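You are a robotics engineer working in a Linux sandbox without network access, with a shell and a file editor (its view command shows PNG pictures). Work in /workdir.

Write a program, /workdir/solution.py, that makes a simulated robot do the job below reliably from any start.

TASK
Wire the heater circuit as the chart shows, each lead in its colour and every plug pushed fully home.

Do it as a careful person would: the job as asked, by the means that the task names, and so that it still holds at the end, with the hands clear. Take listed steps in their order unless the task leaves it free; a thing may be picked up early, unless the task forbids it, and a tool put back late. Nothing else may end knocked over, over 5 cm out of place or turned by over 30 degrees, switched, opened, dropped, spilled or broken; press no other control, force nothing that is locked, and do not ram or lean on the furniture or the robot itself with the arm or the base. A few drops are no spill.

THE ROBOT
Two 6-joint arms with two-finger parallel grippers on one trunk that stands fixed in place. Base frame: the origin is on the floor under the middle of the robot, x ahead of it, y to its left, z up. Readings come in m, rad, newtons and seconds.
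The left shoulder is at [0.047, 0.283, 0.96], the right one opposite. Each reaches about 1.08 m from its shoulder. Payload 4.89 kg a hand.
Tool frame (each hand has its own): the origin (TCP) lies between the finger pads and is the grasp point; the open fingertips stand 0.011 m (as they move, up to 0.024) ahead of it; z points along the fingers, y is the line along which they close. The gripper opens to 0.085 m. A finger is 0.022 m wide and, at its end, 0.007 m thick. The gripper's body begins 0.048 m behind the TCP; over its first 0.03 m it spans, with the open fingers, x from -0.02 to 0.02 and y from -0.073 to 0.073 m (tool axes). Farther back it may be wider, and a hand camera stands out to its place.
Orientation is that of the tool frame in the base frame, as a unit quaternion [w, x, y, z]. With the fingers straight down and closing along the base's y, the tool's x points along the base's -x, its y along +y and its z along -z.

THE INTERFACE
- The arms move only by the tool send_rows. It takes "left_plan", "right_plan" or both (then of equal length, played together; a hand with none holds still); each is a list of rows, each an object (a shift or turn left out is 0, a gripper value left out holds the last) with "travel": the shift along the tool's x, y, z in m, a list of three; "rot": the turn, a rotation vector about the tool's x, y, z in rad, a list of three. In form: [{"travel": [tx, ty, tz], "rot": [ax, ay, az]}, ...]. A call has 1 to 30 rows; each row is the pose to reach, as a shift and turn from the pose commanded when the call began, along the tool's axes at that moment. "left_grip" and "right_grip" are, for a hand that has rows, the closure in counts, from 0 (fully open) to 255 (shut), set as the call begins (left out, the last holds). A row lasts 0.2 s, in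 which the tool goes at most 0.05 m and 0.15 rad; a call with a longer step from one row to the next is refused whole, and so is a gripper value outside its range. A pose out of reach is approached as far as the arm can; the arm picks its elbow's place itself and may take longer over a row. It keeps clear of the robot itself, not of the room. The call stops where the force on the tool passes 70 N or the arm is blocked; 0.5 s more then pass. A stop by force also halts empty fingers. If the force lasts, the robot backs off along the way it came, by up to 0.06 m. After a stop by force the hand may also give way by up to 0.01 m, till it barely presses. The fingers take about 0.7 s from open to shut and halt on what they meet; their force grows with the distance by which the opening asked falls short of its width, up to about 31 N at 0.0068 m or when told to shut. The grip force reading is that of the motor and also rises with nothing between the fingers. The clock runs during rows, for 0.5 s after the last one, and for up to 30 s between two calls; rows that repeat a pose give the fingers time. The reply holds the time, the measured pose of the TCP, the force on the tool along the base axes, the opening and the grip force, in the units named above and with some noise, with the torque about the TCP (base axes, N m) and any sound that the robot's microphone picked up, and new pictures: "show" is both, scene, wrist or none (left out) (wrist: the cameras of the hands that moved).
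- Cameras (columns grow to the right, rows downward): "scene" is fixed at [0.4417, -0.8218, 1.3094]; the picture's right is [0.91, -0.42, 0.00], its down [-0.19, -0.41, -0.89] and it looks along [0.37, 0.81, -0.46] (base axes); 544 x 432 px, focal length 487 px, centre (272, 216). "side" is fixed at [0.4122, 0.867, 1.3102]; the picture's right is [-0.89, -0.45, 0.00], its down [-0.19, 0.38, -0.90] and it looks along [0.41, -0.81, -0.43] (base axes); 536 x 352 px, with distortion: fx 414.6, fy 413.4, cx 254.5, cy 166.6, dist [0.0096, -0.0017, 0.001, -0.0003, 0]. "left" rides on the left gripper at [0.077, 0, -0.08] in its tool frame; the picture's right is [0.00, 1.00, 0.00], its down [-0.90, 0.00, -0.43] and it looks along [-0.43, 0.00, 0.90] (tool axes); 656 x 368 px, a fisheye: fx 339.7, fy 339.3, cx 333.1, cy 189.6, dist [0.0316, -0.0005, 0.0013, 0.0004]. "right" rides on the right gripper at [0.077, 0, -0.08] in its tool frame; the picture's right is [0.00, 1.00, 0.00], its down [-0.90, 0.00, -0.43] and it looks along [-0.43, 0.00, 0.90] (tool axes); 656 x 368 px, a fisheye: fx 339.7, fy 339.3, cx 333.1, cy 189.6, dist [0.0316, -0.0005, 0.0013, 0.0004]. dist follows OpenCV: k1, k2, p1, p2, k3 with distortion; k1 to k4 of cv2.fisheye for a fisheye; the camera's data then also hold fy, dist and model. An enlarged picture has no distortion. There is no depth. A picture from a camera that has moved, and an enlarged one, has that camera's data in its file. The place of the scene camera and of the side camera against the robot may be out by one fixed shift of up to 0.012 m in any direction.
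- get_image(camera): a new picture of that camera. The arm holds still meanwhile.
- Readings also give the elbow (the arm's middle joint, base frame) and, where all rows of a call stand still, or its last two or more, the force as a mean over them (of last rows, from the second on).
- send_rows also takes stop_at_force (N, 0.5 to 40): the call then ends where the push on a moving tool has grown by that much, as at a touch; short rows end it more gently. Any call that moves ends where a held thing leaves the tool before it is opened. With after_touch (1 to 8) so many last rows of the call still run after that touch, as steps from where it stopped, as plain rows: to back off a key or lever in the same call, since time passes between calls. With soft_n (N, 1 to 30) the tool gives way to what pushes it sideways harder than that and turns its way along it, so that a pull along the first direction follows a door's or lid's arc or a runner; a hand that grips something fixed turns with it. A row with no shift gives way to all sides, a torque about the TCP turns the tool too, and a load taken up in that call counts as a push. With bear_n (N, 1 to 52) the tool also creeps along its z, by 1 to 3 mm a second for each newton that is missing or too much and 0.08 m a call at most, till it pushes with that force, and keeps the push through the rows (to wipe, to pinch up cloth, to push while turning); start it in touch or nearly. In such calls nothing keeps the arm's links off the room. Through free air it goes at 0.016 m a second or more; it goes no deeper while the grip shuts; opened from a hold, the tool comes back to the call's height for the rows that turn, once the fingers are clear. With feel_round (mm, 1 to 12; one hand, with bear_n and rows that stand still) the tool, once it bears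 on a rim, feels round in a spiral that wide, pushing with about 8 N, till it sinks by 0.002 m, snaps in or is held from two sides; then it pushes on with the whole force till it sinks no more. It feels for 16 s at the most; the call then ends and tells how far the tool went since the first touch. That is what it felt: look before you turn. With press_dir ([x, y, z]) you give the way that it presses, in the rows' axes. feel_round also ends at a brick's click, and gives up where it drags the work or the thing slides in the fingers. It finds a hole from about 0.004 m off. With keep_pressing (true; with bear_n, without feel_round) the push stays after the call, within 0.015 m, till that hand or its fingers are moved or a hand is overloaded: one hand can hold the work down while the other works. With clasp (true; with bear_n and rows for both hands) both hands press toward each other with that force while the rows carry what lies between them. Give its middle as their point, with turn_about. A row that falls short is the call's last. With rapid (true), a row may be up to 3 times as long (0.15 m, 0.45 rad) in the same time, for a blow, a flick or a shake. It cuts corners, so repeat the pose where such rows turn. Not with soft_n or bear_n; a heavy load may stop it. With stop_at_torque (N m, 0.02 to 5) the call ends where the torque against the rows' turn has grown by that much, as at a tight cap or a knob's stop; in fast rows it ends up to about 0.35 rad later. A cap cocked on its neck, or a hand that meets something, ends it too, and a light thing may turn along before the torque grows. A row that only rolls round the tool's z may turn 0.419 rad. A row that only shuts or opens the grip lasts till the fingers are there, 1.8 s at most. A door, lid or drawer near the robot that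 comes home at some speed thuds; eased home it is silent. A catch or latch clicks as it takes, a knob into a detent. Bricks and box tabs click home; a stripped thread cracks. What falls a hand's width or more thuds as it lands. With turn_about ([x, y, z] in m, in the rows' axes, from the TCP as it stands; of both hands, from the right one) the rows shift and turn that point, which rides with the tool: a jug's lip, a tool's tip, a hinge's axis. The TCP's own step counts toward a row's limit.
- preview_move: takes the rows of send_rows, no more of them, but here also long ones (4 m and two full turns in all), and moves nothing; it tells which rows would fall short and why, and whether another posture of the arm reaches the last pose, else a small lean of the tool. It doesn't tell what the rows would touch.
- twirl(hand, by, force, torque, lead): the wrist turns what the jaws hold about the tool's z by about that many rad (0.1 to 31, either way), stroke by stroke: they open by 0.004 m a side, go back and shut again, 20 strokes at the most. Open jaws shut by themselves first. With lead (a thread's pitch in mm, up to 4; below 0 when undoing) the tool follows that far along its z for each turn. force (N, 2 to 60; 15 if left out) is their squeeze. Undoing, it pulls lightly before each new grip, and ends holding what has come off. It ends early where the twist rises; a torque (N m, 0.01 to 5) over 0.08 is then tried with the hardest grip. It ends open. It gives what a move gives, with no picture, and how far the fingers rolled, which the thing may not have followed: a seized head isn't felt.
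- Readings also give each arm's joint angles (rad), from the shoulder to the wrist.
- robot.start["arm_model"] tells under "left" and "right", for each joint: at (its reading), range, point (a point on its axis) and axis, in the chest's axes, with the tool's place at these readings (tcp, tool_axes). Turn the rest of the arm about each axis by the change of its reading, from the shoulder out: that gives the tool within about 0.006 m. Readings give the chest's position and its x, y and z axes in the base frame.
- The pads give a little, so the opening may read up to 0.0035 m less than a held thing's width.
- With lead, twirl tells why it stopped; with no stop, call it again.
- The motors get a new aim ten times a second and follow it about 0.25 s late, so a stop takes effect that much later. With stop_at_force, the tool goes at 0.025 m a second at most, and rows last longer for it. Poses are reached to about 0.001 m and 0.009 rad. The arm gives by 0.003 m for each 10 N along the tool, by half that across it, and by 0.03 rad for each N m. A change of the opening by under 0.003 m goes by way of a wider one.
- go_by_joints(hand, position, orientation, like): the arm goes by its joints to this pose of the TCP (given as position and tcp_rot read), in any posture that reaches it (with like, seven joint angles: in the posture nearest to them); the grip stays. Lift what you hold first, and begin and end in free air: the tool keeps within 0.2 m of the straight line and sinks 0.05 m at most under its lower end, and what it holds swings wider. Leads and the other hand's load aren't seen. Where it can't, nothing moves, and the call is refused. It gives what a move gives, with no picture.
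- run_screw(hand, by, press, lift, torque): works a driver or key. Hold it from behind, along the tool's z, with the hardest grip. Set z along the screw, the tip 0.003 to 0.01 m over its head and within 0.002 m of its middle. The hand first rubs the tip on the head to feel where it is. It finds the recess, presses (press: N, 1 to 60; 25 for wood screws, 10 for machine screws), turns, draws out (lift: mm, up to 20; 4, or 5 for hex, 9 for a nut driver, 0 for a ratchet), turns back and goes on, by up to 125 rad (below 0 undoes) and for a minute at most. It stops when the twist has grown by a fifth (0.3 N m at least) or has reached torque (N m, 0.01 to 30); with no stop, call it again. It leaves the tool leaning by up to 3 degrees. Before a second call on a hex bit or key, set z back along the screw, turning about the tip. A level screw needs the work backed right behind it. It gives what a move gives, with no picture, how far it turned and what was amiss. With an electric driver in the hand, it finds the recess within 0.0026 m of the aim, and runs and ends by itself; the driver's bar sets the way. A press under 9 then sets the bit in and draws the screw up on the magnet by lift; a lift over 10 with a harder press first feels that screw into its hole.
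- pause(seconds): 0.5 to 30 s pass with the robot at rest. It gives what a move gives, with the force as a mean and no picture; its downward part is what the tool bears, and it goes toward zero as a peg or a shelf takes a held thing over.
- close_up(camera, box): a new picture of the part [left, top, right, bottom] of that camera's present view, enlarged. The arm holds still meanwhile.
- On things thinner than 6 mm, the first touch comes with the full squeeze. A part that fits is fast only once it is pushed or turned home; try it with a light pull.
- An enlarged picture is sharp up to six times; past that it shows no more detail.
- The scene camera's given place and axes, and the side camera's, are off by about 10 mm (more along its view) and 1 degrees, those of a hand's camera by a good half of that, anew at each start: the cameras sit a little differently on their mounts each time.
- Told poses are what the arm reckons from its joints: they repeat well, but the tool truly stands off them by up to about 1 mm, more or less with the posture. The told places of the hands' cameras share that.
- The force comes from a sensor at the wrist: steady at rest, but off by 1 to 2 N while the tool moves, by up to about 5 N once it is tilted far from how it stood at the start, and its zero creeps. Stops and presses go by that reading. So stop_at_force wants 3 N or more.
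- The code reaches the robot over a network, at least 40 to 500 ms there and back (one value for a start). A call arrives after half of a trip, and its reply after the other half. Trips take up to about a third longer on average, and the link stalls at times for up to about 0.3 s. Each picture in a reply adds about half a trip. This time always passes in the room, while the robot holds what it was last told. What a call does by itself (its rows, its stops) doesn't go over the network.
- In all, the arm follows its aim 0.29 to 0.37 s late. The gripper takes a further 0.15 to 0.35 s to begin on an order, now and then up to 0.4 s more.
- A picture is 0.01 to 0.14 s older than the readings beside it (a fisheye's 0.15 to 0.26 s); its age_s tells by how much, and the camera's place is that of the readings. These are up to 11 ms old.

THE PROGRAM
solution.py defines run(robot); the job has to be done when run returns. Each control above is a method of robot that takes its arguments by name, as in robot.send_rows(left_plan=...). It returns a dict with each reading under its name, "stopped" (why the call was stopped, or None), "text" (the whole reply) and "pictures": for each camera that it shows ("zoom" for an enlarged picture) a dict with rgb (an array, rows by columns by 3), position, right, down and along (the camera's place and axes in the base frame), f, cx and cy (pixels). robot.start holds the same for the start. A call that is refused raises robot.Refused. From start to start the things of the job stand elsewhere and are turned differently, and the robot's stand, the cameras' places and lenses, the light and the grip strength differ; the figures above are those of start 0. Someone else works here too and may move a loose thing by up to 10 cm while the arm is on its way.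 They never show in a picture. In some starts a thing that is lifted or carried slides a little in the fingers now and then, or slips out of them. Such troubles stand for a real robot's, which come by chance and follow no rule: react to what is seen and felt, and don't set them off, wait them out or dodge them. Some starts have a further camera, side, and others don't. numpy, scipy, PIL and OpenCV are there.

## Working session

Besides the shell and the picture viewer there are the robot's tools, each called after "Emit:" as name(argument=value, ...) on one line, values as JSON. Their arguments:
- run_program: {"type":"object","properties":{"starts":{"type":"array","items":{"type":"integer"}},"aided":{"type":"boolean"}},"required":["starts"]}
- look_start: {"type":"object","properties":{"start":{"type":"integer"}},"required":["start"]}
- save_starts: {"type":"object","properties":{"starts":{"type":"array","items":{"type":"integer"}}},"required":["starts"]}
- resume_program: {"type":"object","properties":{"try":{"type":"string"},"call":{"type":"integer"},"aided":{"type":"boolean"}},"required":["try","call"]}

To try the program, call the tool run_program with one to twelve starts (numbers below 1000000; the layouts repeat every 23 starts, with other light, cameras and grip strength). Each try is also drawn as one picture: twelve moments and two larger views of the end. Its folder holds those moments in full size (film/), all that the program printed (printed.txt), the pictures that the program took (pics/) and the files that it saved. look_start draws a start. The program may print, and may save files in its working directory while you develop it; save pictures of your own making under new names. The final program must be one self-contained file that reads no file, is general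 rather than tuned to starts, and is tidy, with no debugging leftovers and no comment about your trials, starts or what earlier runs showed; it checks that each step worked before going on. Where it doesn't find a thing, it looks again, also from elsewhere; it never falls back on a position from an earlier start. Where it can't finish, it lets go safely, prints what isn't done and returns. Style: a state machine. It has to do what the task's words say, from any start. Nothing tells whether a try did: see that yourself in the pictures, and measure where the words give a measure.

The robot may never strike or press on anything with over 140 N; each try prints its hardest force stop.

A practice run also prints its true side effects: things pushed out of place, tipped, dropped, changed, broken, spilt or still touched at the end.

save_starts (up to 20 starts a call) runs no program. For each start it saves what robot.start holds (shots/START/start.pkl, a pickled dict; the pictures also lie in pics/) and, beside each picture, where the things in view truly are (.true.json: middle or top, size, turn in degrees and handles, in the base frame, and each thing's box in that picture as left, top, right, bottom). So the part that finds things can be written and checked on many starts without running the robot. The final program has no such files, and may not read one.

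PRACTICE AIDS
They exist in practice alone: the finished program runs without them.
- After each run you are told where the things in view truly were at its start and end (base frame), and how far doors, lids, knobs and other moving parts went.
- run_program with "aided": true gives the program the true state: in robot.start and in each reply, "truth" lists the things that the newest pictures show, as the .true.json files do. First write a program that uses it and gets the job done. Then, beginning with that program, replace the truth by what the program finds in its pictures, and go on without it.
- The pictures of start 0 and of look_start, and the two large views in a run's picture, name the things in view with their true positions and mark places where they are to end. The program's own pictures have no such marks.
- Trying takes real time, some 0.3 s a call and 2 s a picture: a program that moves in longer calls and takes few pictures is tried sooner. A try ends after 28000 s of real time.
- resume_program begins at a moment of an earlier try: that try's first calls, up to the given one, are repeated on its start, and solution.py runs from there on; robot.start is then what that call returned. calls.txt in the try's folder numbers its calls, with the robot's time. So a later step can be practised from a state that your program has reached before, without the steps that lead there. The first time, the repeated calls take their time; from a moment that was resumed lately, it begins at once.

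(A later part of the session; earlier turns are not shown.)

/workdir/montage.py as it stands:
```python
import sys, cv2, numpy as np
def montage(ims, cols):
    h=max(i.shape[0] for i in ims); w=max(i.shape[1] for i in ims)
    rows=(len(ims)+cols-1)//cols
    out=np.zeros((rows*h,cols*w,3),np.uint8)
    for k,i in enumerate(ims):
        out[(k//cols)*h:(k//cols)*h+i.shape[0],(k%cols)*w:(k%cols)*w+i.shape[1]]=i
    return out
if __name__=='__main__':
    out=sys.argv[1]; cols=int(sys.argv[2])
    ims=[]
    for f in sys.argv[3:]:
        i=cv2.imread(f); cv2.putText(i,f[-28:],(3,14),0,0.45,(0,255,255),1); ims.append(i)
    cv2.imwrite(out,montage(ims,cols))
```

View /workdir/view/a.png

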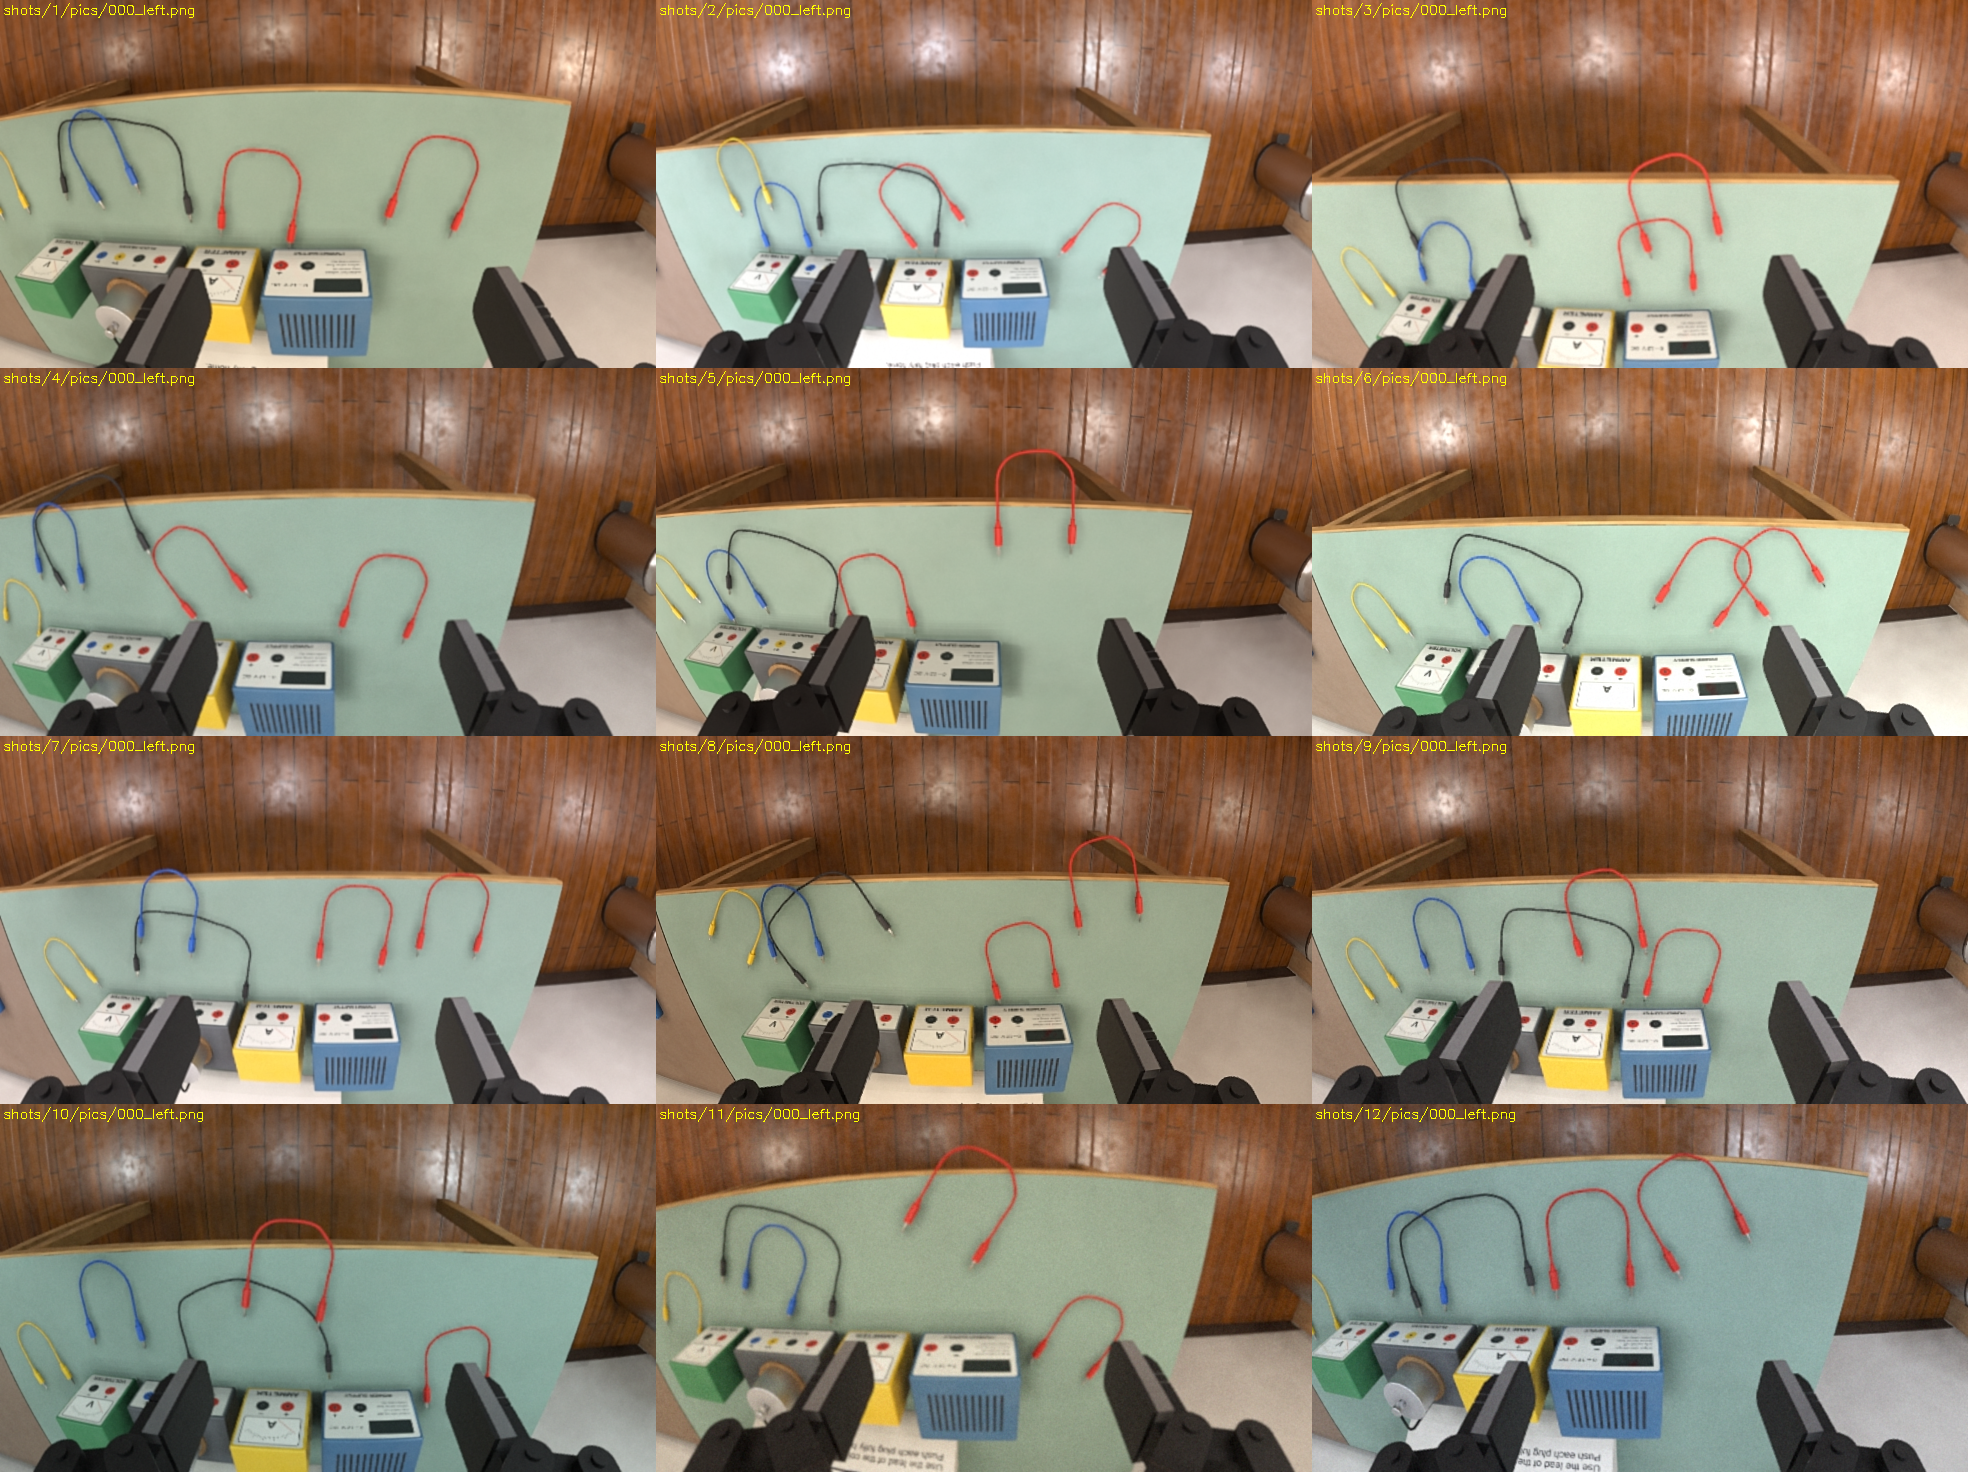

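```bash
cd /workdir; mkdir -p dev; cat > dev/base.py <<'E'
import math, pickle
import numpy as np, cv2
from scipy.spatial.transform import Rotation as Rot

def quat_R(q): return Rot.from_quat([q[1],q[2],q[3],q[0]]).as_matrix()
DOWN=np.array([[-1.,0,0],[0,1,0],[0,0,-1]])
def Rz(a): return Rot.from_rotvec([0,0,a]).as_matrix()
def Ry(a): return Rot.from_rotvec([0,a,0]).as_matrix()
def Rx(a): return Rot.from_rotvec([a,0,0]).as_matrix()
def tool_R(yaw,lean,flip=False):
    R=Rz(yaw)@Ry(-lean)@DOWN
    return R@Rz(math.pi) if flip else R
class Bot:
    def __init__(s,robot):
        s.r=robot; s.last=robot.start; s.log=[]
    def pose(s,h): return np.array(s.last[h+'_position']),quat_R(s.last[h+'_tcp_rot'])
    def take(s,rep):
        s.last={**s.last,**rep}; return rep
    def move(s,h,p,R=None,grip=None,step=0.04,rstep=0.12,hold=0,**kw):
        while True:
            p0,R0=s.pose(h)
            if R is None: R=R0
            t=R0.T@(np.array(p)-p0); r=Rot.from_matrix(R0.T@R).as_rotvec()
            n=max(1,math.ceil(max(np.linalg.norm(t)/step,np.linalg.norm(r)/rstep)))
            m=min(n,30-hold)
            rows=[{'travel':(t*(k+1)/n).tolist(),'rot':(r*(k+1)/n).tolist()} for k in range(m)]
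            rows+=[rows[-1]]*hold
            a={h+'_plan':rows}
            if grip is not None: a[h+'_grip']=grip
            rep=s.take(s.r.send_rows(**a,**kw))
            if m==n or rep['stopped']: return rep
    def pic(s,cam,tag=''):
        rep=s.r.get_image(camera=cam); P=rep['pictures'][cam]
        s.log.append((tag,cam,P,{k:v for k,v in s.last.items() if k not in('pictures','text')})); return P
    def zoom(s,cam,box,tag=''):
        rep=s.r.close_up(camera=cam,box=[int(b) for b in box]); P=rep['pictures']['zoom']
        s.log.append((tag,cam+'zoom',P,{k:v for k,v in s.last.items() if k not in('pictures','text')})); return P
    def save(s): pickle.dump(s.log,open('log.pkl','wb'))
    def say(s,h,tag=''):
        L=s.last; print(tag,'t',L['time'],'p',L[h+'_position'],'q',L[h+'_tcp_rot'],'F',L[h+'_force'],'T',L[h+'_ft_torque'],'open',L[h+'_opening'],L[h+'_grasp_force'],'stop',L['stopped'])
E
cat > dev/e1.py <<'E'
def run(robot):
    b=Bot(robot)
    P=b.zoom('scene',[130,20,260,130]); print({k:(v if k!='rgb' else v.shape) for k,v in P.items()})
    P=b.zoom('scene',[260,0,420,190])
    rep=b.move('left',[0.70,0.2,0.95],tool_R(0,0.35)); print(rep['text'])
    P=b.pic('left')
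    P=b.zoom('left',[200,100,460,280]); print({k:(v if k!='rgb' else v.shape) for k,v in P.items()})
    b.zoom('scene',[150,100,400,350])
    b.zoom('side',[100,50,400,300])
    rep=b.move('left',[0.78,0.15,0.84],tool_R(0,0.45)); b.say('left')
    P=b.pic('left')
    P=b.zoom('left',[200,100,460,280])
    rep=b.move('left',[0.78,0.0,0.84],tool_R(0,0.45)); b.say('left')
    P=b.pic('left')
    P=b.zoom('left',[200,100,460,280])
    b.pic('scene'); b.pic('side')
    rep=b.move('left',[0.78,0.3,0.95],tool_R(0,0.0)); b.say('left')
    rep=b.move('left',[0.86,0.437,0.79],tool_R(-0.57,0.0)); b.say('left')
    P=b.pic('left')
    P=b.zoom('left',[260,180,420,340])
    b.save()
E
cat dev/base.py dev/e1.py > solution.py
```

```text
(no output)
```

Emit:
run_program(starts=[2])

```text
start 2: the program ran to its end; ended at 12 s after 19 calls; force stops 0; side effects: none; picture: runs/003_start2/film.png
truly, at the start (base frame, m): red lead middle [0.771, 0.439, 0.743]; red plug middle [0.875, 0.437, 0.746], turned -123.0 degrees; red plug middle [0.815, 0.345, 0.746], turned -123.0 degrees; red lead middle [0.695, 0.059, 0.743]; red plug middle [0.741, 0.147, 0.746], turned -60.0 degrees; red plug middle [0.801, 0.057, 0.746], turned -62.0 degrees; black lead middle [0.68, 0.007, 0.743]; black plug middle [0.797, 0.103, 0.746], turned -99.0 degrees; black plug middle [0.764, -0.124, 0.746], turned -101.0 degrees; yellow lead middle [0.628, -0.292, 0.743]; yellow plug middle [0.705, -0.229, 0.746], turned -84.0 degrees; yellow plug middle [0.724, -0.322, 0.746], turned -76.0 degrees; blue lead middle [0.72, -0.219, 0.743]; blue plug middle [0.805, -0.163, 0.746], turned -88.0 degrees; blue plug middle [0.81, -0.273, 0.746], turned -89.0 degrees
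truly, at the end (base frame, m): red lead middle [0.771, 0.439, 0.743]; red plug middle [0.875, 0.437, 0.746], turned -123.0 degrees; red plug middle [0.815, 0.345, 0.746], turned -123.0 degrees; red lead middle [0.695, 0.059, 0.743]; red plug middle [0.741, 0.147, 0.746], turned -60.0 degrees; red plug middle [0.801, 0.057, 0.746], turned -62.0 degrees; black lead middle [0.68, 0.007, 0.743]; black plug middle [0.797, 0.103, 0.746], turned -99.0 degrees; black plug middle [0.764, -0.124, 0.746], turned -101.0 degrees; yellow lead middle [0.628, -0.292, 0.743]; yellow plug middle [0.705, -0.229, 0.746], turned -84.0 degrees; yellow plug middle [0.724, -0.322, 0.746], turned -76.0 degrees; blue lead middle [0.72, -0.219, 0.743]; blue plug middle [0.805, -0.163, 0.746], turned -88.0 degrees; blue plug middle [0.81, -0.273, 0.746], turned -89.0 degrees
{'position': array([0.2124, 0.6076, 1.5096]), 'right': array([-0.6964, -0.7176,  0.    ]), 'down': array([-0.4608,  0.4471, -0.7667]), 'along': array([ 0.5502, -0.5339, -0.642 ]), 'f': 2235.0, 'cx': 574.4, 'cy': 769.7, 'age_s': 0.068, 'rgb': (432, 544, 3)}
time: 2.7
left_position: [0.7, 0.2005, 0.9505]
left_tcp_rot: [0.174, 0.0, 0.985, 0.0]
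left_force: [-0.4, 0.7, -0.1]
left_ft_torque: [-0.08, -0.08, -0.03]
left_opening: 0.0852
left_grasp_force: 0.0
left_joint angles: [0.15, 0.382, 0.0, 1.754, 2.484, 1.621, 0.141]
left_elbow: [0.2159, 0.3891, 1.3541]
right_position: [0.6123, -0.3486, 1.1649]
right_tcp_rot: [-0.001, -0.001, 1.0, -0.001]
right_force: [-0.3, 0.3, -0.1]
right_ft_torque: [-0.04, -0.03, 0.0]
right_opening: 0.0852
right_grasp_force: 0.0
right_joint angles: [-0.113, 0.117, 0.0, 1.389, 1.506, 1.573, -0.115]
right_elbow: [0.1101, -0.419, 1.382]
left joints allow a turn about the tool's z of: [3.142, -2.793]
chest position: [0.0002, -0.0002, 0.96]
chest axes: [[1.0, 0.0, -0.0001], [0.0, 1.0, 0.0], [0.0001, 0.0, 1.0]]
{'position': array([0.6014, 0.1992, 0.9993]), 'right': array([ 0.0012,  1.    , -0.0016]), 'down': array([6.984e-01, 3.000e-04, 7.157e-01]), 'along': array([ 0.7157, -0.002 , -0.6984]), 'f': 800.6, 'cx': 336.5, 'cy': 326.7, 'age_s': 0.178, 'rgb': (656, 656, 3)}
 t 4.9 p [0.7804, 0.15, 0.8399] q [0.223, 0.0, 0.975, 0.0] F [-0.4, 1.3, 0.0] T [-0.15, -0.06, -0.1] open 0.0852 0.1 stop None
 t 6.9 p [0.7803, -0.0002, 0.8397] q [0.223, -0.001, 0.975, 0.001] F [-0.6, 0.9, 0.0] T [-0.12, -0.09, -0.06] open 0.0852 0.0 stop None
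 t 10.0 p [0.7802, 0.3004, 0.9501] q [0.001, 0.002, 1.0, -0.003] F [0.2, -0.7, -0.5] T [0.13, 0.0, 0.0] open 0.0852 0.1 stop None
 t 11.9 p [0.8596, 0.4381, 0.7901] q [-0.004, 0.281, 0.96, 0.0] F [-0.2, -0.2, -0.5] T [0.06, -0.05, 0.0] open 0.0852 0.1 stop None
```

```bash
cd /workdir; ls runs/003_start2 runs/003_start2/pics runs/003_start2/film; cat runs/003_start2/calls.txt | cut -c1-200; cd runs/003_start2/pics; python3 ../../../montage.py /workdir/view/a.png 3 $(ls *.png | tail -n +5 | head -6)
```

```text
runs/003_start2:
calls.txt
film
film.png
log.pkl
pics
printed.txt
solution.py

runs/003_start2/film:
00_0s.png
01_0s.png
02_5s.png
03_5s.png
04_5s.png
05_5s.png
06_7s.png
07_7s.png
08_7s.png
09_7s.png
10_12s.png
11_12s.png

runs/003_start2/pics:
000_left.json
000_left.png
000_right.json
000_right.png
000_scene.json
000_scene.png
000_side.json
000_side.png
001_zoom.json
001_zoom.png
002_zoom.json
002_zoom.png
004_left.json
004_left.png
005_zoom.json
005_zoom.png
006_zoom.json
006_zoom.png
007_zoom.json
007_zoom.png
009_left.json
009_left.png
011_zoom.json
011_zoom.png
013_left.json
013_left.png
014_zoom.json
014_zoom.png
015_scene.json
015_scene.png
016_side.json
016_side.png
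019_left.json
019_left.png
020_zoom.json
020_zoom.png
1 0.1 s close_up
2 0.2 s close_up
3 2.7 s send_rows
4 2.8 s get_image
5 3.0 s close_up
6 3.1 s close_up
7 3.3 s close_up
8 4.9 s send_rows
9 5.2 s get_image
10 5.3 s close_up
11 6.9 s send_rows
12 7.0 s get_image
13 7.2 s close_up
14 7.4 s get_image
15 7.5 s get_image
16 10.0 s send_rows
17 11.9 s send_rows
18 12.1 s get_image
19 12.2 s close_up
```

View /workdir/view/a.png

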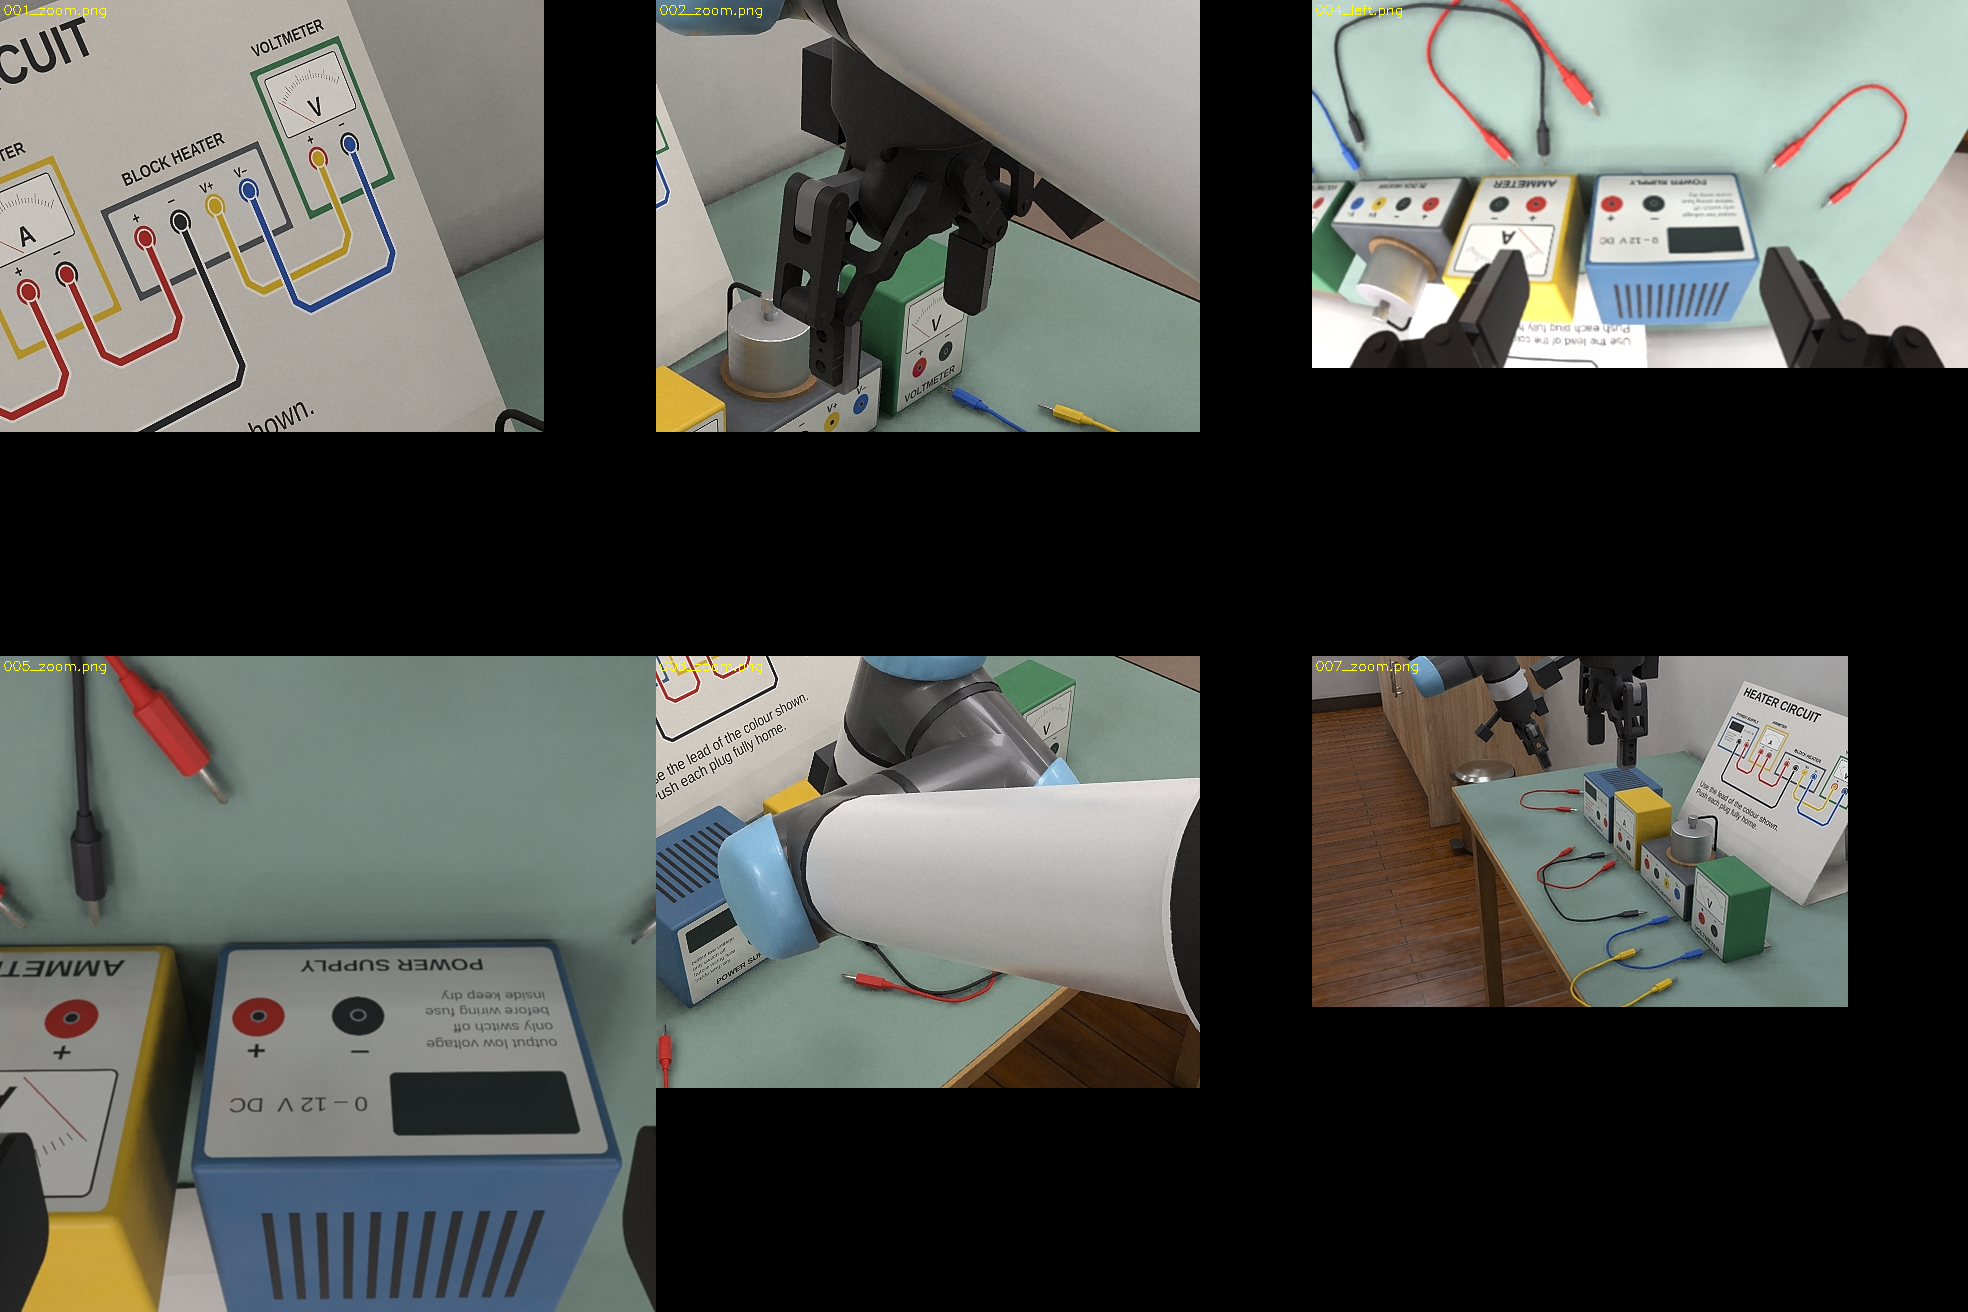

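```bash
cd /workdir; cd runs/003_start2/pics; python3 ../../../montage.py /workdir/view/a.png 3 011_zoom.png 014_zoom.png 020_zoom.png 013_left.png 016_side.png 019_left.png; cd /workdir; python3 -c "
import cv2
i=cv2.imread('view/a.png'); cv2.imwrite('view/a.png',i[:656+370])"
```

```text
(no output)
```

View /workdir/view/a.png

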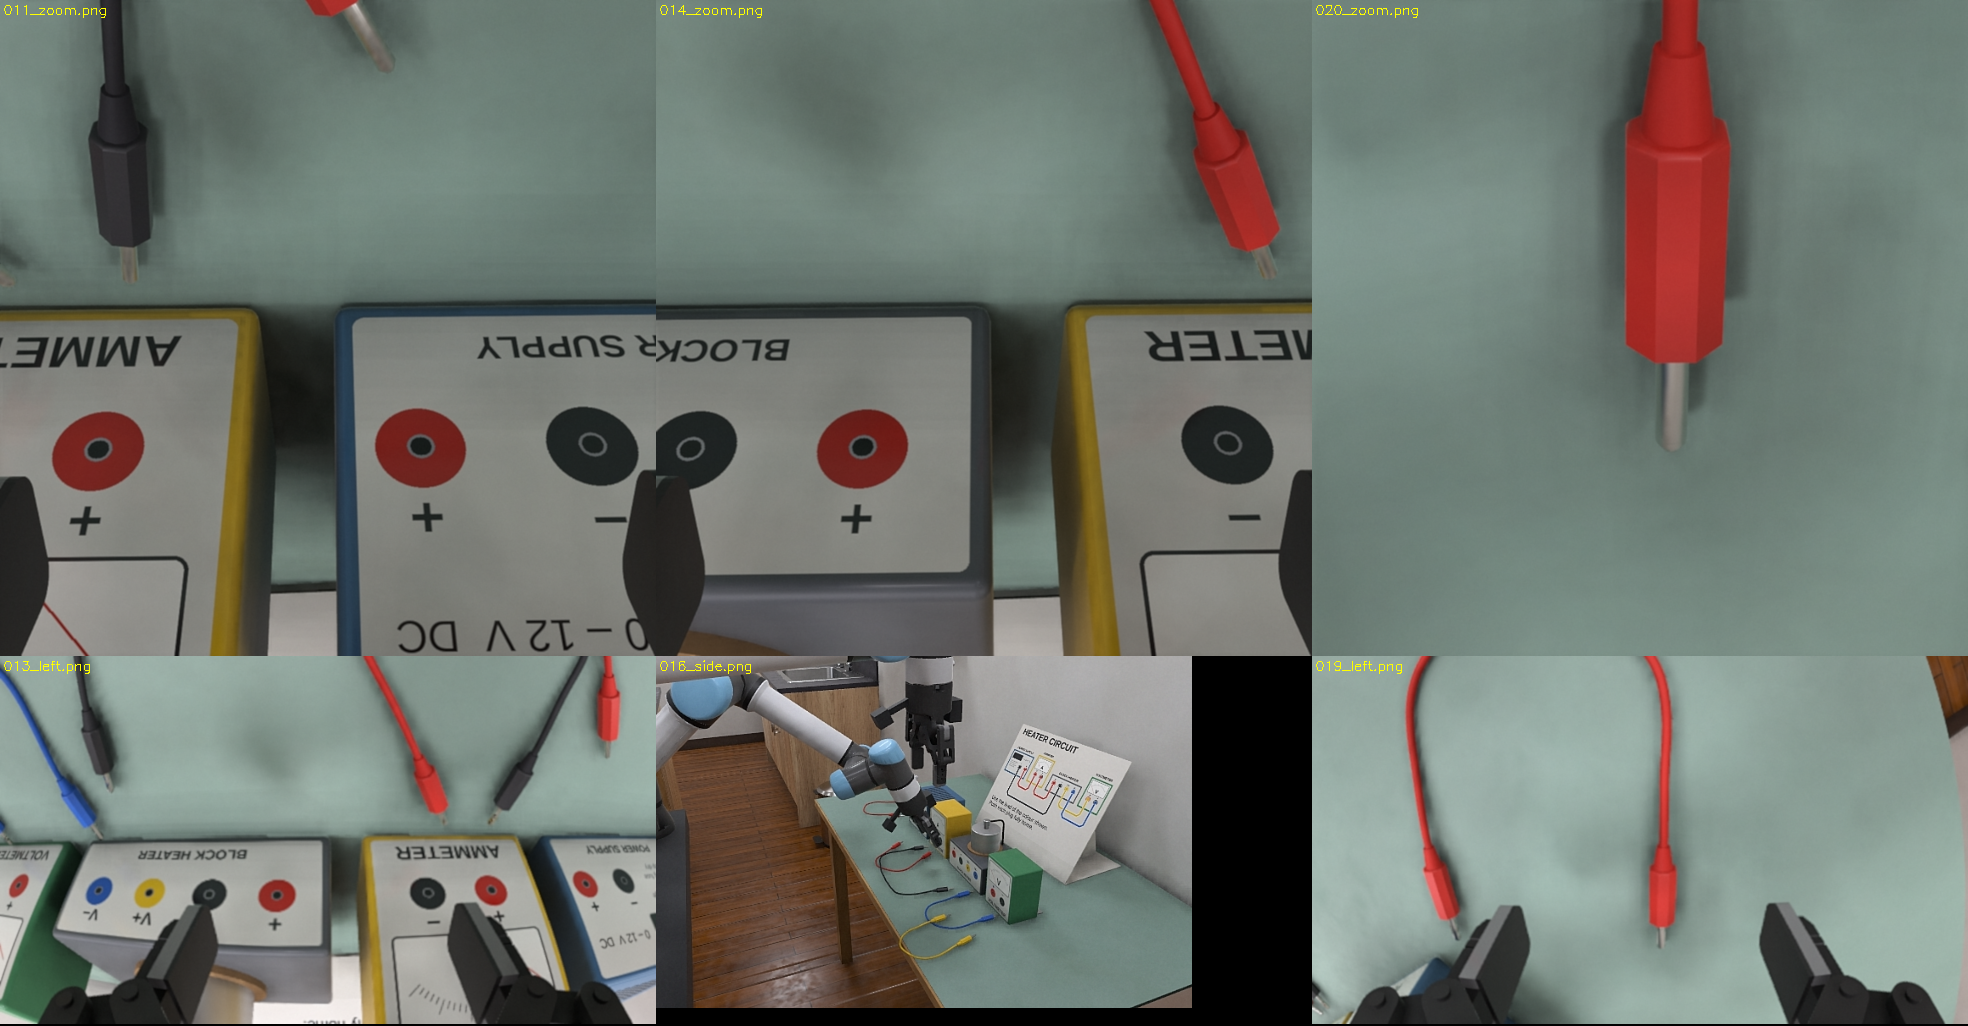

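```bash
cd /workdir; cat > dev/geo.py <<'E'
def rays(P,uv):
    uv=np.asarray(uv,float).reshape(-1,2)
    x=(uv[:,0]-P['cx'])/P['f']; y=(uv[:,1]-P['cy'])/P.get('fy',P['f'])
    if P.get('model')=='fisheye':
        rd=np.hypot(x,y)+1e-12; th=rd.copy(); k=P['dist']
        for _ in range(8):
            t2=th*th; th=rd/(1+t2*(k[0]+t2*(k[1]+t2*(k[2]+t2*k[3]))))
        d=np.stack([np.sin(th)*x/rd,np.sin(th)*y/rd,np.cos(th)],1)
    else:
        d=np.stack([x,y,np.ones_like(x)],1); d/=np.linalg.norm(d,axis=1)[:,None]
    return d@np.array([P['right'],P['down'],P['along']])
def tri(obs):
    A=np.zeros((3,3)); b=np.zeros(3)
    for o,d in obs:
        M=np.eye(3)-np.outer(d,d); A+=M; b+=M@o
    return np.linalg.solve(A,b)
def onz(P,uv,z):
    d=rays(P,uv); o=np.array(P['position']); return o+d*((z-o[2])/d[:,2])[:,None]
def onx(P,uv,x):
    d=rays(P,uv); o=np.array(P['position']); return o+d*((x-o[0])/d[:,0])[:,None]
E
cat > dev/t1.py <<'E'
exec(open('dev/base.py').read()); exec(open('dev/geo.py').read())
np.set_printoptions(precision=4,suppress=True)
L=pickle.load(open('runs/003_start2/log.pkl','rb'))
for i,l in enumerate(L): print(i,l[1],l[2]['position'],l[2]['f'],l[2]['cx'],l[2]['cy'])
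A=L[3][2]; B=L[7][2]; C=L[9][2]; W=L[8][2]; Z=L[13][2]
def T(*a): return tri([(np.array(P['position']),rays(P,uv)[0]) for P,uv in a])
print('psu+',T((A,(258,360)),(B,(420,447))))
print('psu-',T((A,(358,359)),(B,(592,444))))
print('am+',T((A,(71,362)),(B,(98,450))))
print('am+',T((W,(491,234)),(B,(98,450))))
X=0.84
for nm,P,uv in [('psu+',B,(420,447)),('edge',B,(375,447)),('edge',B,(466,447)),('psu-',B,(592,444)),('am+',B,(98,450)),('foot',B,(420,303)),('am-',C,(571,443)),('h+',C,(206,447)),('h-',C,(35,447)),('V+',W,(149,236)),('V-',W,(99,234)),('vm+',W,(19,229)),('psutop',A,(400,510)),('amtop',A,(60,562)),('heatertop',C,(200,595))]:
    print(nm,onx(P,uv,X))
for nm,uv in [('tip',(360,451)),('front',(363,353)),('fl',(314,343)),('fr',(411,343)),('bl',(314,135)),('br',(418,135)),('cone',(367,45))]:
    print(nm,onz(Z,uv,0.7455))
E
python3 dev/t1.py
```

```text
0 scenezoom [0.2124 0.6076 1.5096] 2235.0 574.4 769.7
1 scenezoom [0.2124 0.6076 1.5096] 1294.0 117.4 491.1
2 left [0.6015 0.1993 0.9993] 339.7 333.1 189.6
3 leftzoom [0.6014 0.1992 0.9993] 800.6 336.5 326.7
4 scenezoom [0.2124 0.6076 1.5096] 983.4 266.8 200.4
5 sidezoom [ 0.2824 -1.0724  1.4489] 690.5 274.1 163.7
6 left [0.6776 0.1486 0.8781] 339.7 333.1 189.6
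7 leftzoom [0.6776 0.1487 0.878 ] 800.6 336.5 326.7
8 left [ 0.6775 -0.0015  0.8783] 339.7 333.1 189.6
9 leftzoom [ 0.6776 -0.0012  0.8784] 800.6 336.5 326.7
10 scene [0.2124 0.6076 1.5096] 569.1 272.0 216.0
11 side [ 0.2824 -1.0724  1.4489] 492.9 254.5 166.6
12 left [0.7963 0.4784 0.8704] 339.7 333.1 189.6
13 leftzoom [0.7962 0.4781 0.8706] 1284.6 298.6 37.2
psu+ [0.8404 0.1675 0.7843]
psu- [0.8404 0.2075 0.7835]
am+ [0.8437 0.0915 0.7829]
am+ [0.8415 0.0926 0.7827]
psu+ [[0.84   0.1679 0.784 ]]
edge [[0.84   0.1574 0.7841]]
edge [[0.84   0.1785 0.784 ]]
psu- [[0.84   0.2079 0.7832]]
am+ [[0.84   0.0934 0.7849]]
foot [[0.84   0.1707 0.7403]]
am- [[0.84   0.0532 0.7834]]
h+ [[ 0.84   -0.0316  0.7845]]
h- [[ 0.84   -0.0712  0.7845]]
V+ [[ 0.84   -0.1127  0.7844]]
V- [[ 0.84   -0.1519  0.7851]]
vm+ [[ 0.84   -0.2358  0.7862]]
psutop [[0.84   0.2203 0.8536]]
amtop [[0.84   0.1092 0.8729]]
heatertop [[ 0.84   -0.0292  0.8191]]
tip [[0.8987 0.4214 0.7455]]
front [[0.8857 0.4298 0.7455]]
fl [[0.8812 0.4256 0.7455]]
fr [[0.8875 0.4355 0.7455]]
bl [[0.8568 0.4411 0.7455]]
br [[0.863  0.4509 0.7455]]
cone [[0.8505 0.4519 0.7455]]
```

```bash
cd /workdir; cat > dev/e2.py <<'E'
def run(robot):
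    b=Bot(robot); h='left'
    lean=0.17
    c=np.array([0.815,0.345,0.7455]); yaw=math.radians(-33)
    a=np.array([math.cos(yaw),math.sin(yaw),0])
    R=tool_R(yaw,lean)
    g=c-0.004*a
    tcp=g-R[:,2]*0.0215; tcp[2]=0.740+0.0012+0.024*math.cos(lean)+0.011*math.sin(lean)
    b.move(h,tcp+[0,0,0.08],R,grip=175); b.say(h)
    b.pic(h)
    b.move(h,tcp+[0,0,0.008],R); b.say(h)
    b.zoom(h,[273,220,393,340])
    b.move(h,tcp,R,stop_at_force=5); b.say(h)
    b.move(h,tcp,R,grip=255,hold=5); b.say(h)
    b.zoom(h,[273,220,393,340])
    b.move(h,tcp+[0,0,0.04],R); b.say(h,'lifted')
    b.zoom(h,[273,220,393,340])
    b.pic(h); b.pic('side')
    tip=R.T@(c+0.028*a-tcp)
    print(tip)
    S=np.array([0.840,0.168,0.784]); R=tool_R(0,lean)
    at=lambda d: S+[d,0,0]-R@tip
    b.move(h,at(-0.04)+[0,0.1,0],R); b.say(h)
    b.move(h,at(-0.02),R); b.say(h)
    b.zoom(h,[273,220,393,340]); b.pic(h)
    b.move(h,at(0.004),R,stop_at_force=4); b.say(h,'touch')
    b.zoom(h,[273,220,393,340])
    b.pic(h); b.zoom('side',[200,120,330,230])
    print(at(0))
    b.save()
E
cat dev/base.py dev/e2.py > solution.py
```

```text
(no output)
```

Emit:
run_program(starts=[2])

```text
start 2: the program ran to its end; ended at 16 s after 19 calls; force stops 0; side effects: ci red lead b is still touched; picture: runs/004_start2/film.png
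truly, at the start (base frame, m): red lead middle [0.771, 0.439, 0.743]; red plug middle [0.875, 0.437, 0.746], turned -123.0 degrees; red plug middle [0.815, 0.345, 0.746], turned -123.0 degrees; red lead middle [0.695, 0.059, 0.743]; red plug middle [0.741, 0.147, 0.746], turned -60.0 degrees; red plug middle [0.801, 0.057, 0.746], turned -62.0 degrees; black lead middle [0.68, 0.007, 0.743]; black plug middle [0.797, 0.103, 0.746], turned -99.0 degrees; black plug middle [0.764, -0.124, 0.746], turned -101.0 degrees; yellow lead middle [0.628, -0.292, 0.743]; yellow plug middle [0.705, -0.229, 0.746], turned -84.0 degrees; yellow plug middle [0.724, -0.322, 0.746], turned -76.0 degrees; blue lead middle [0.72, -0.219, 0.743]; blue plug middle [0.805, -0.163, 0.746], turned -88.0 degrees; blue plug middle [0.81, -0.273, 0.746], turned -89.0 degrees
truly, at the end (base frame, m): red lead middle [0.73, 0.241, 0.757]; red plug middle [0.794, 0.354, 0.746], turned -53.0 degrees; red plug middle [0.816, 0.169, 0.785], turned -90.0 degrees; red lead middle [0.695, 0.059, 0.743]; red plug middle [0.741, 0.147, 0.746], turned -60.0 degrees; red plug middle [0.801, 0.057, 0.746], turned -62.0 degrees; black lead middle [0.68, 0.007, 0.743]; black plug middle [0.797, 0.103, 0.746], turned -99.0 degrees; black plug middle [0.764, -0.124, 0.746], turned -101.0 degrees; yellow lead middle [0.628, -0.292, 0.743]; yellow plug middle [0.705, -0.229, 0.746], turned -84.0 degrees; yellow plug middle [0.724, -0.322, 0.746], turned -76.0 degrees; blue lead middle [0.72, -0.219, 0.743]; blue plug middle [0.805, -0.163, 0.746], turned -88.0 degrees; blue plug middle [0.81, -0.273, 0.746], turned -89.0 degrees; wiring chart middle [1.154, -0.005, 0.897], turned -86.0 degrees
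 t 3.4 p [0.8086, 0.3499, 0.8468] q [0.082, 0.281, 0.956, -0.024] F [-0.4, 0.7, -0.4] T [-0.08, -0.08, 0.0] open 0.0267 0.0 stop None
 t 4.7 p [0.8086, 0.3493, 0.7757] q [0.082, 0.285, 0.955, -0.024] F [-0.4, 0.3, -0.1] T [-0.02, -0.08, -0.01] open 0.0267 0.1 stop None
 t 6.1 p [0.8084, 0.3492, 0.7658] q [0.082, 0.281, 0.956, -0.024] F [0.1, 0.2, -0.3] T [-0.01, 0.0, -0.02] open 0.0267 0.0 stop None
 t 8.1 p [0.8085, 0.3489, 0.7669] q [0.082, 0.285, 0.955, -0.024] F [-0.5, 0.7, 0.0] T [-0.08, -0.08, 0.02] open 0.0111 39.2 stop None
lifted t 9.2 p [0.8092, 0.3492, 0.8063] q [0.082, 0.281, 0.956, -0.025] F [-0.5, 0.1, -0.1] T [-0.02, -0.08, 0.0] open 0.0111 39.8 stop None
[-3.15344884e-02 -8.28467164e-17  2.69384430e-02]
 t 11.6 p [0.764, 0.2675, 0.8053] q [0.083, 0.001, 0.997, 0.0] F [0.0, 0.6, -0.2] T [-0.06, -0.02, -0.02] open 0.0117 39.4 stop None
 t 13.0 p [0.7838, 0.168, 0.8049] q [0.083, 0.002, 0.997, 0.0] F [-0.3, 0.7, -0.5] T [-0.08, -0.06, -0.05] open 0.0117 39.8 stop None
touch t 15.1 p [0.8089, 0.1694, 0.8051] q [0.088, -0.004, 0.996, 0.001] F [-2.0, 2.7, -0.7] T [0.0, -0.07, 0.05] open 0.0117 39.0 stop None
[0.80436258 0.168      0.80521504]
```

```bash
cd /workdir; cat > show.py <<'E'
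import sys,pickle,cv2,numpy as np,glob
from montage import montage
# show.py run cols scale idx...
d=glob.glob('runs/%s*'%sys.argv[1])[0]; cols=int(sys.argv[2]); W=int(sys.argv[3])
fs=sorted(f for f in glob.glob(d+'/pics/*.png') if not f.split('/')[-1].startswith('000'))
idx=[int(a) for a in sys.argv[4:]] or range(len(fs))
ims=[]
for k in idx:
    i=cv2.imread(fs[k]); s=W/i.shape[1]; i=cv2.resize(i,None,fx=s,fy=s,interpolation=cv2.INTER_AREA)
    cv2.putText(i,'%d %s'%(k,fs[k].split('/')[-1]),(3,14),0,0.45,(0,255,255),1); ims.append(i)
cv2.imwrite('view/a.png',montage(ims,cols)); print(len(fs))
E
python3 show.py 004 4 480 1 3 6 8 4 7 9 10
```

```text
11
```

View /workdir/view/a.png

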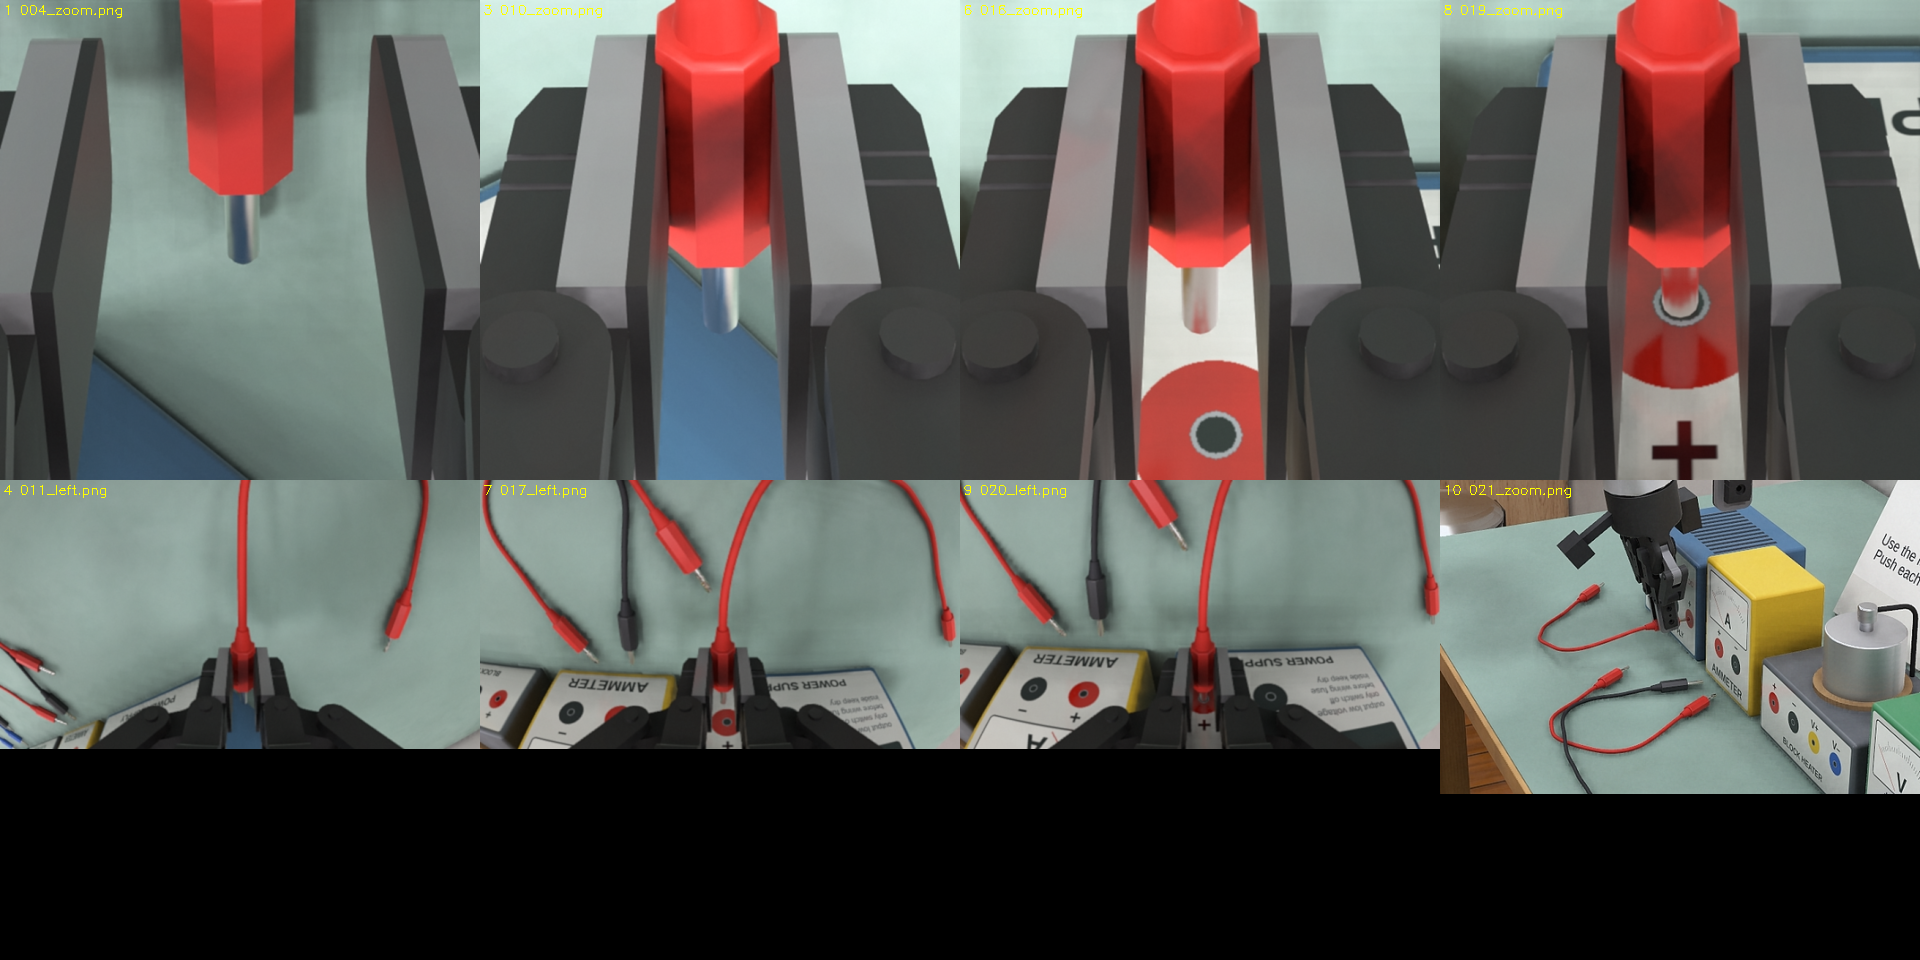

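```bash
cd /workdir; cat > dev/e3.py <<'E'
def run(robot):
    b=Bot(robot); h='left'
    R=tool_R(0,0.17)
    p,_=b.pose(h); x=p[0]
    def rel(d,**kw):
        t=R.T@np.array(d,float)
        return b.take(robot.send_rows(left_plan=[{'travel':t.tolist()}]*3,**kw))
    for k in range(12):
        rep=rel([0.0015,0,0]); b.say(h,k)
        if 'click' in rep['text'] or 'sound' in rep['text']: print(rep['text'])
        if rep['left_force'][0]<-35: break
    b.zoom(h,[273,200,393,320])
    rel([-0.003,0,0]); b.say(h)
    rel([-0.002,0,0]); b.say(h)
    rel([-0.002,0,0]); b.say(h)
    rel([0.006,0,0]); b.say(h)
    rel([-0.003,0,0]); b.say(h)
    rep=rel([0,0,0],left_grip=185); b.say(h); print(rep['text'])
    b.zoom(h,[273,200,393,320])
    rel([-0.005,0,0.04]); b.say(h)
    b.zoom(h,[253,120,413,280]); b.pic(h)
    rel([-0.03,0,0.03]); b.say(h)
    b.pic(h); b.zoom('side',[200,120,330,230])
    b.save()
E
cat dev/base.py dev/e3.py > solution.py
```

```text
(no output)
```

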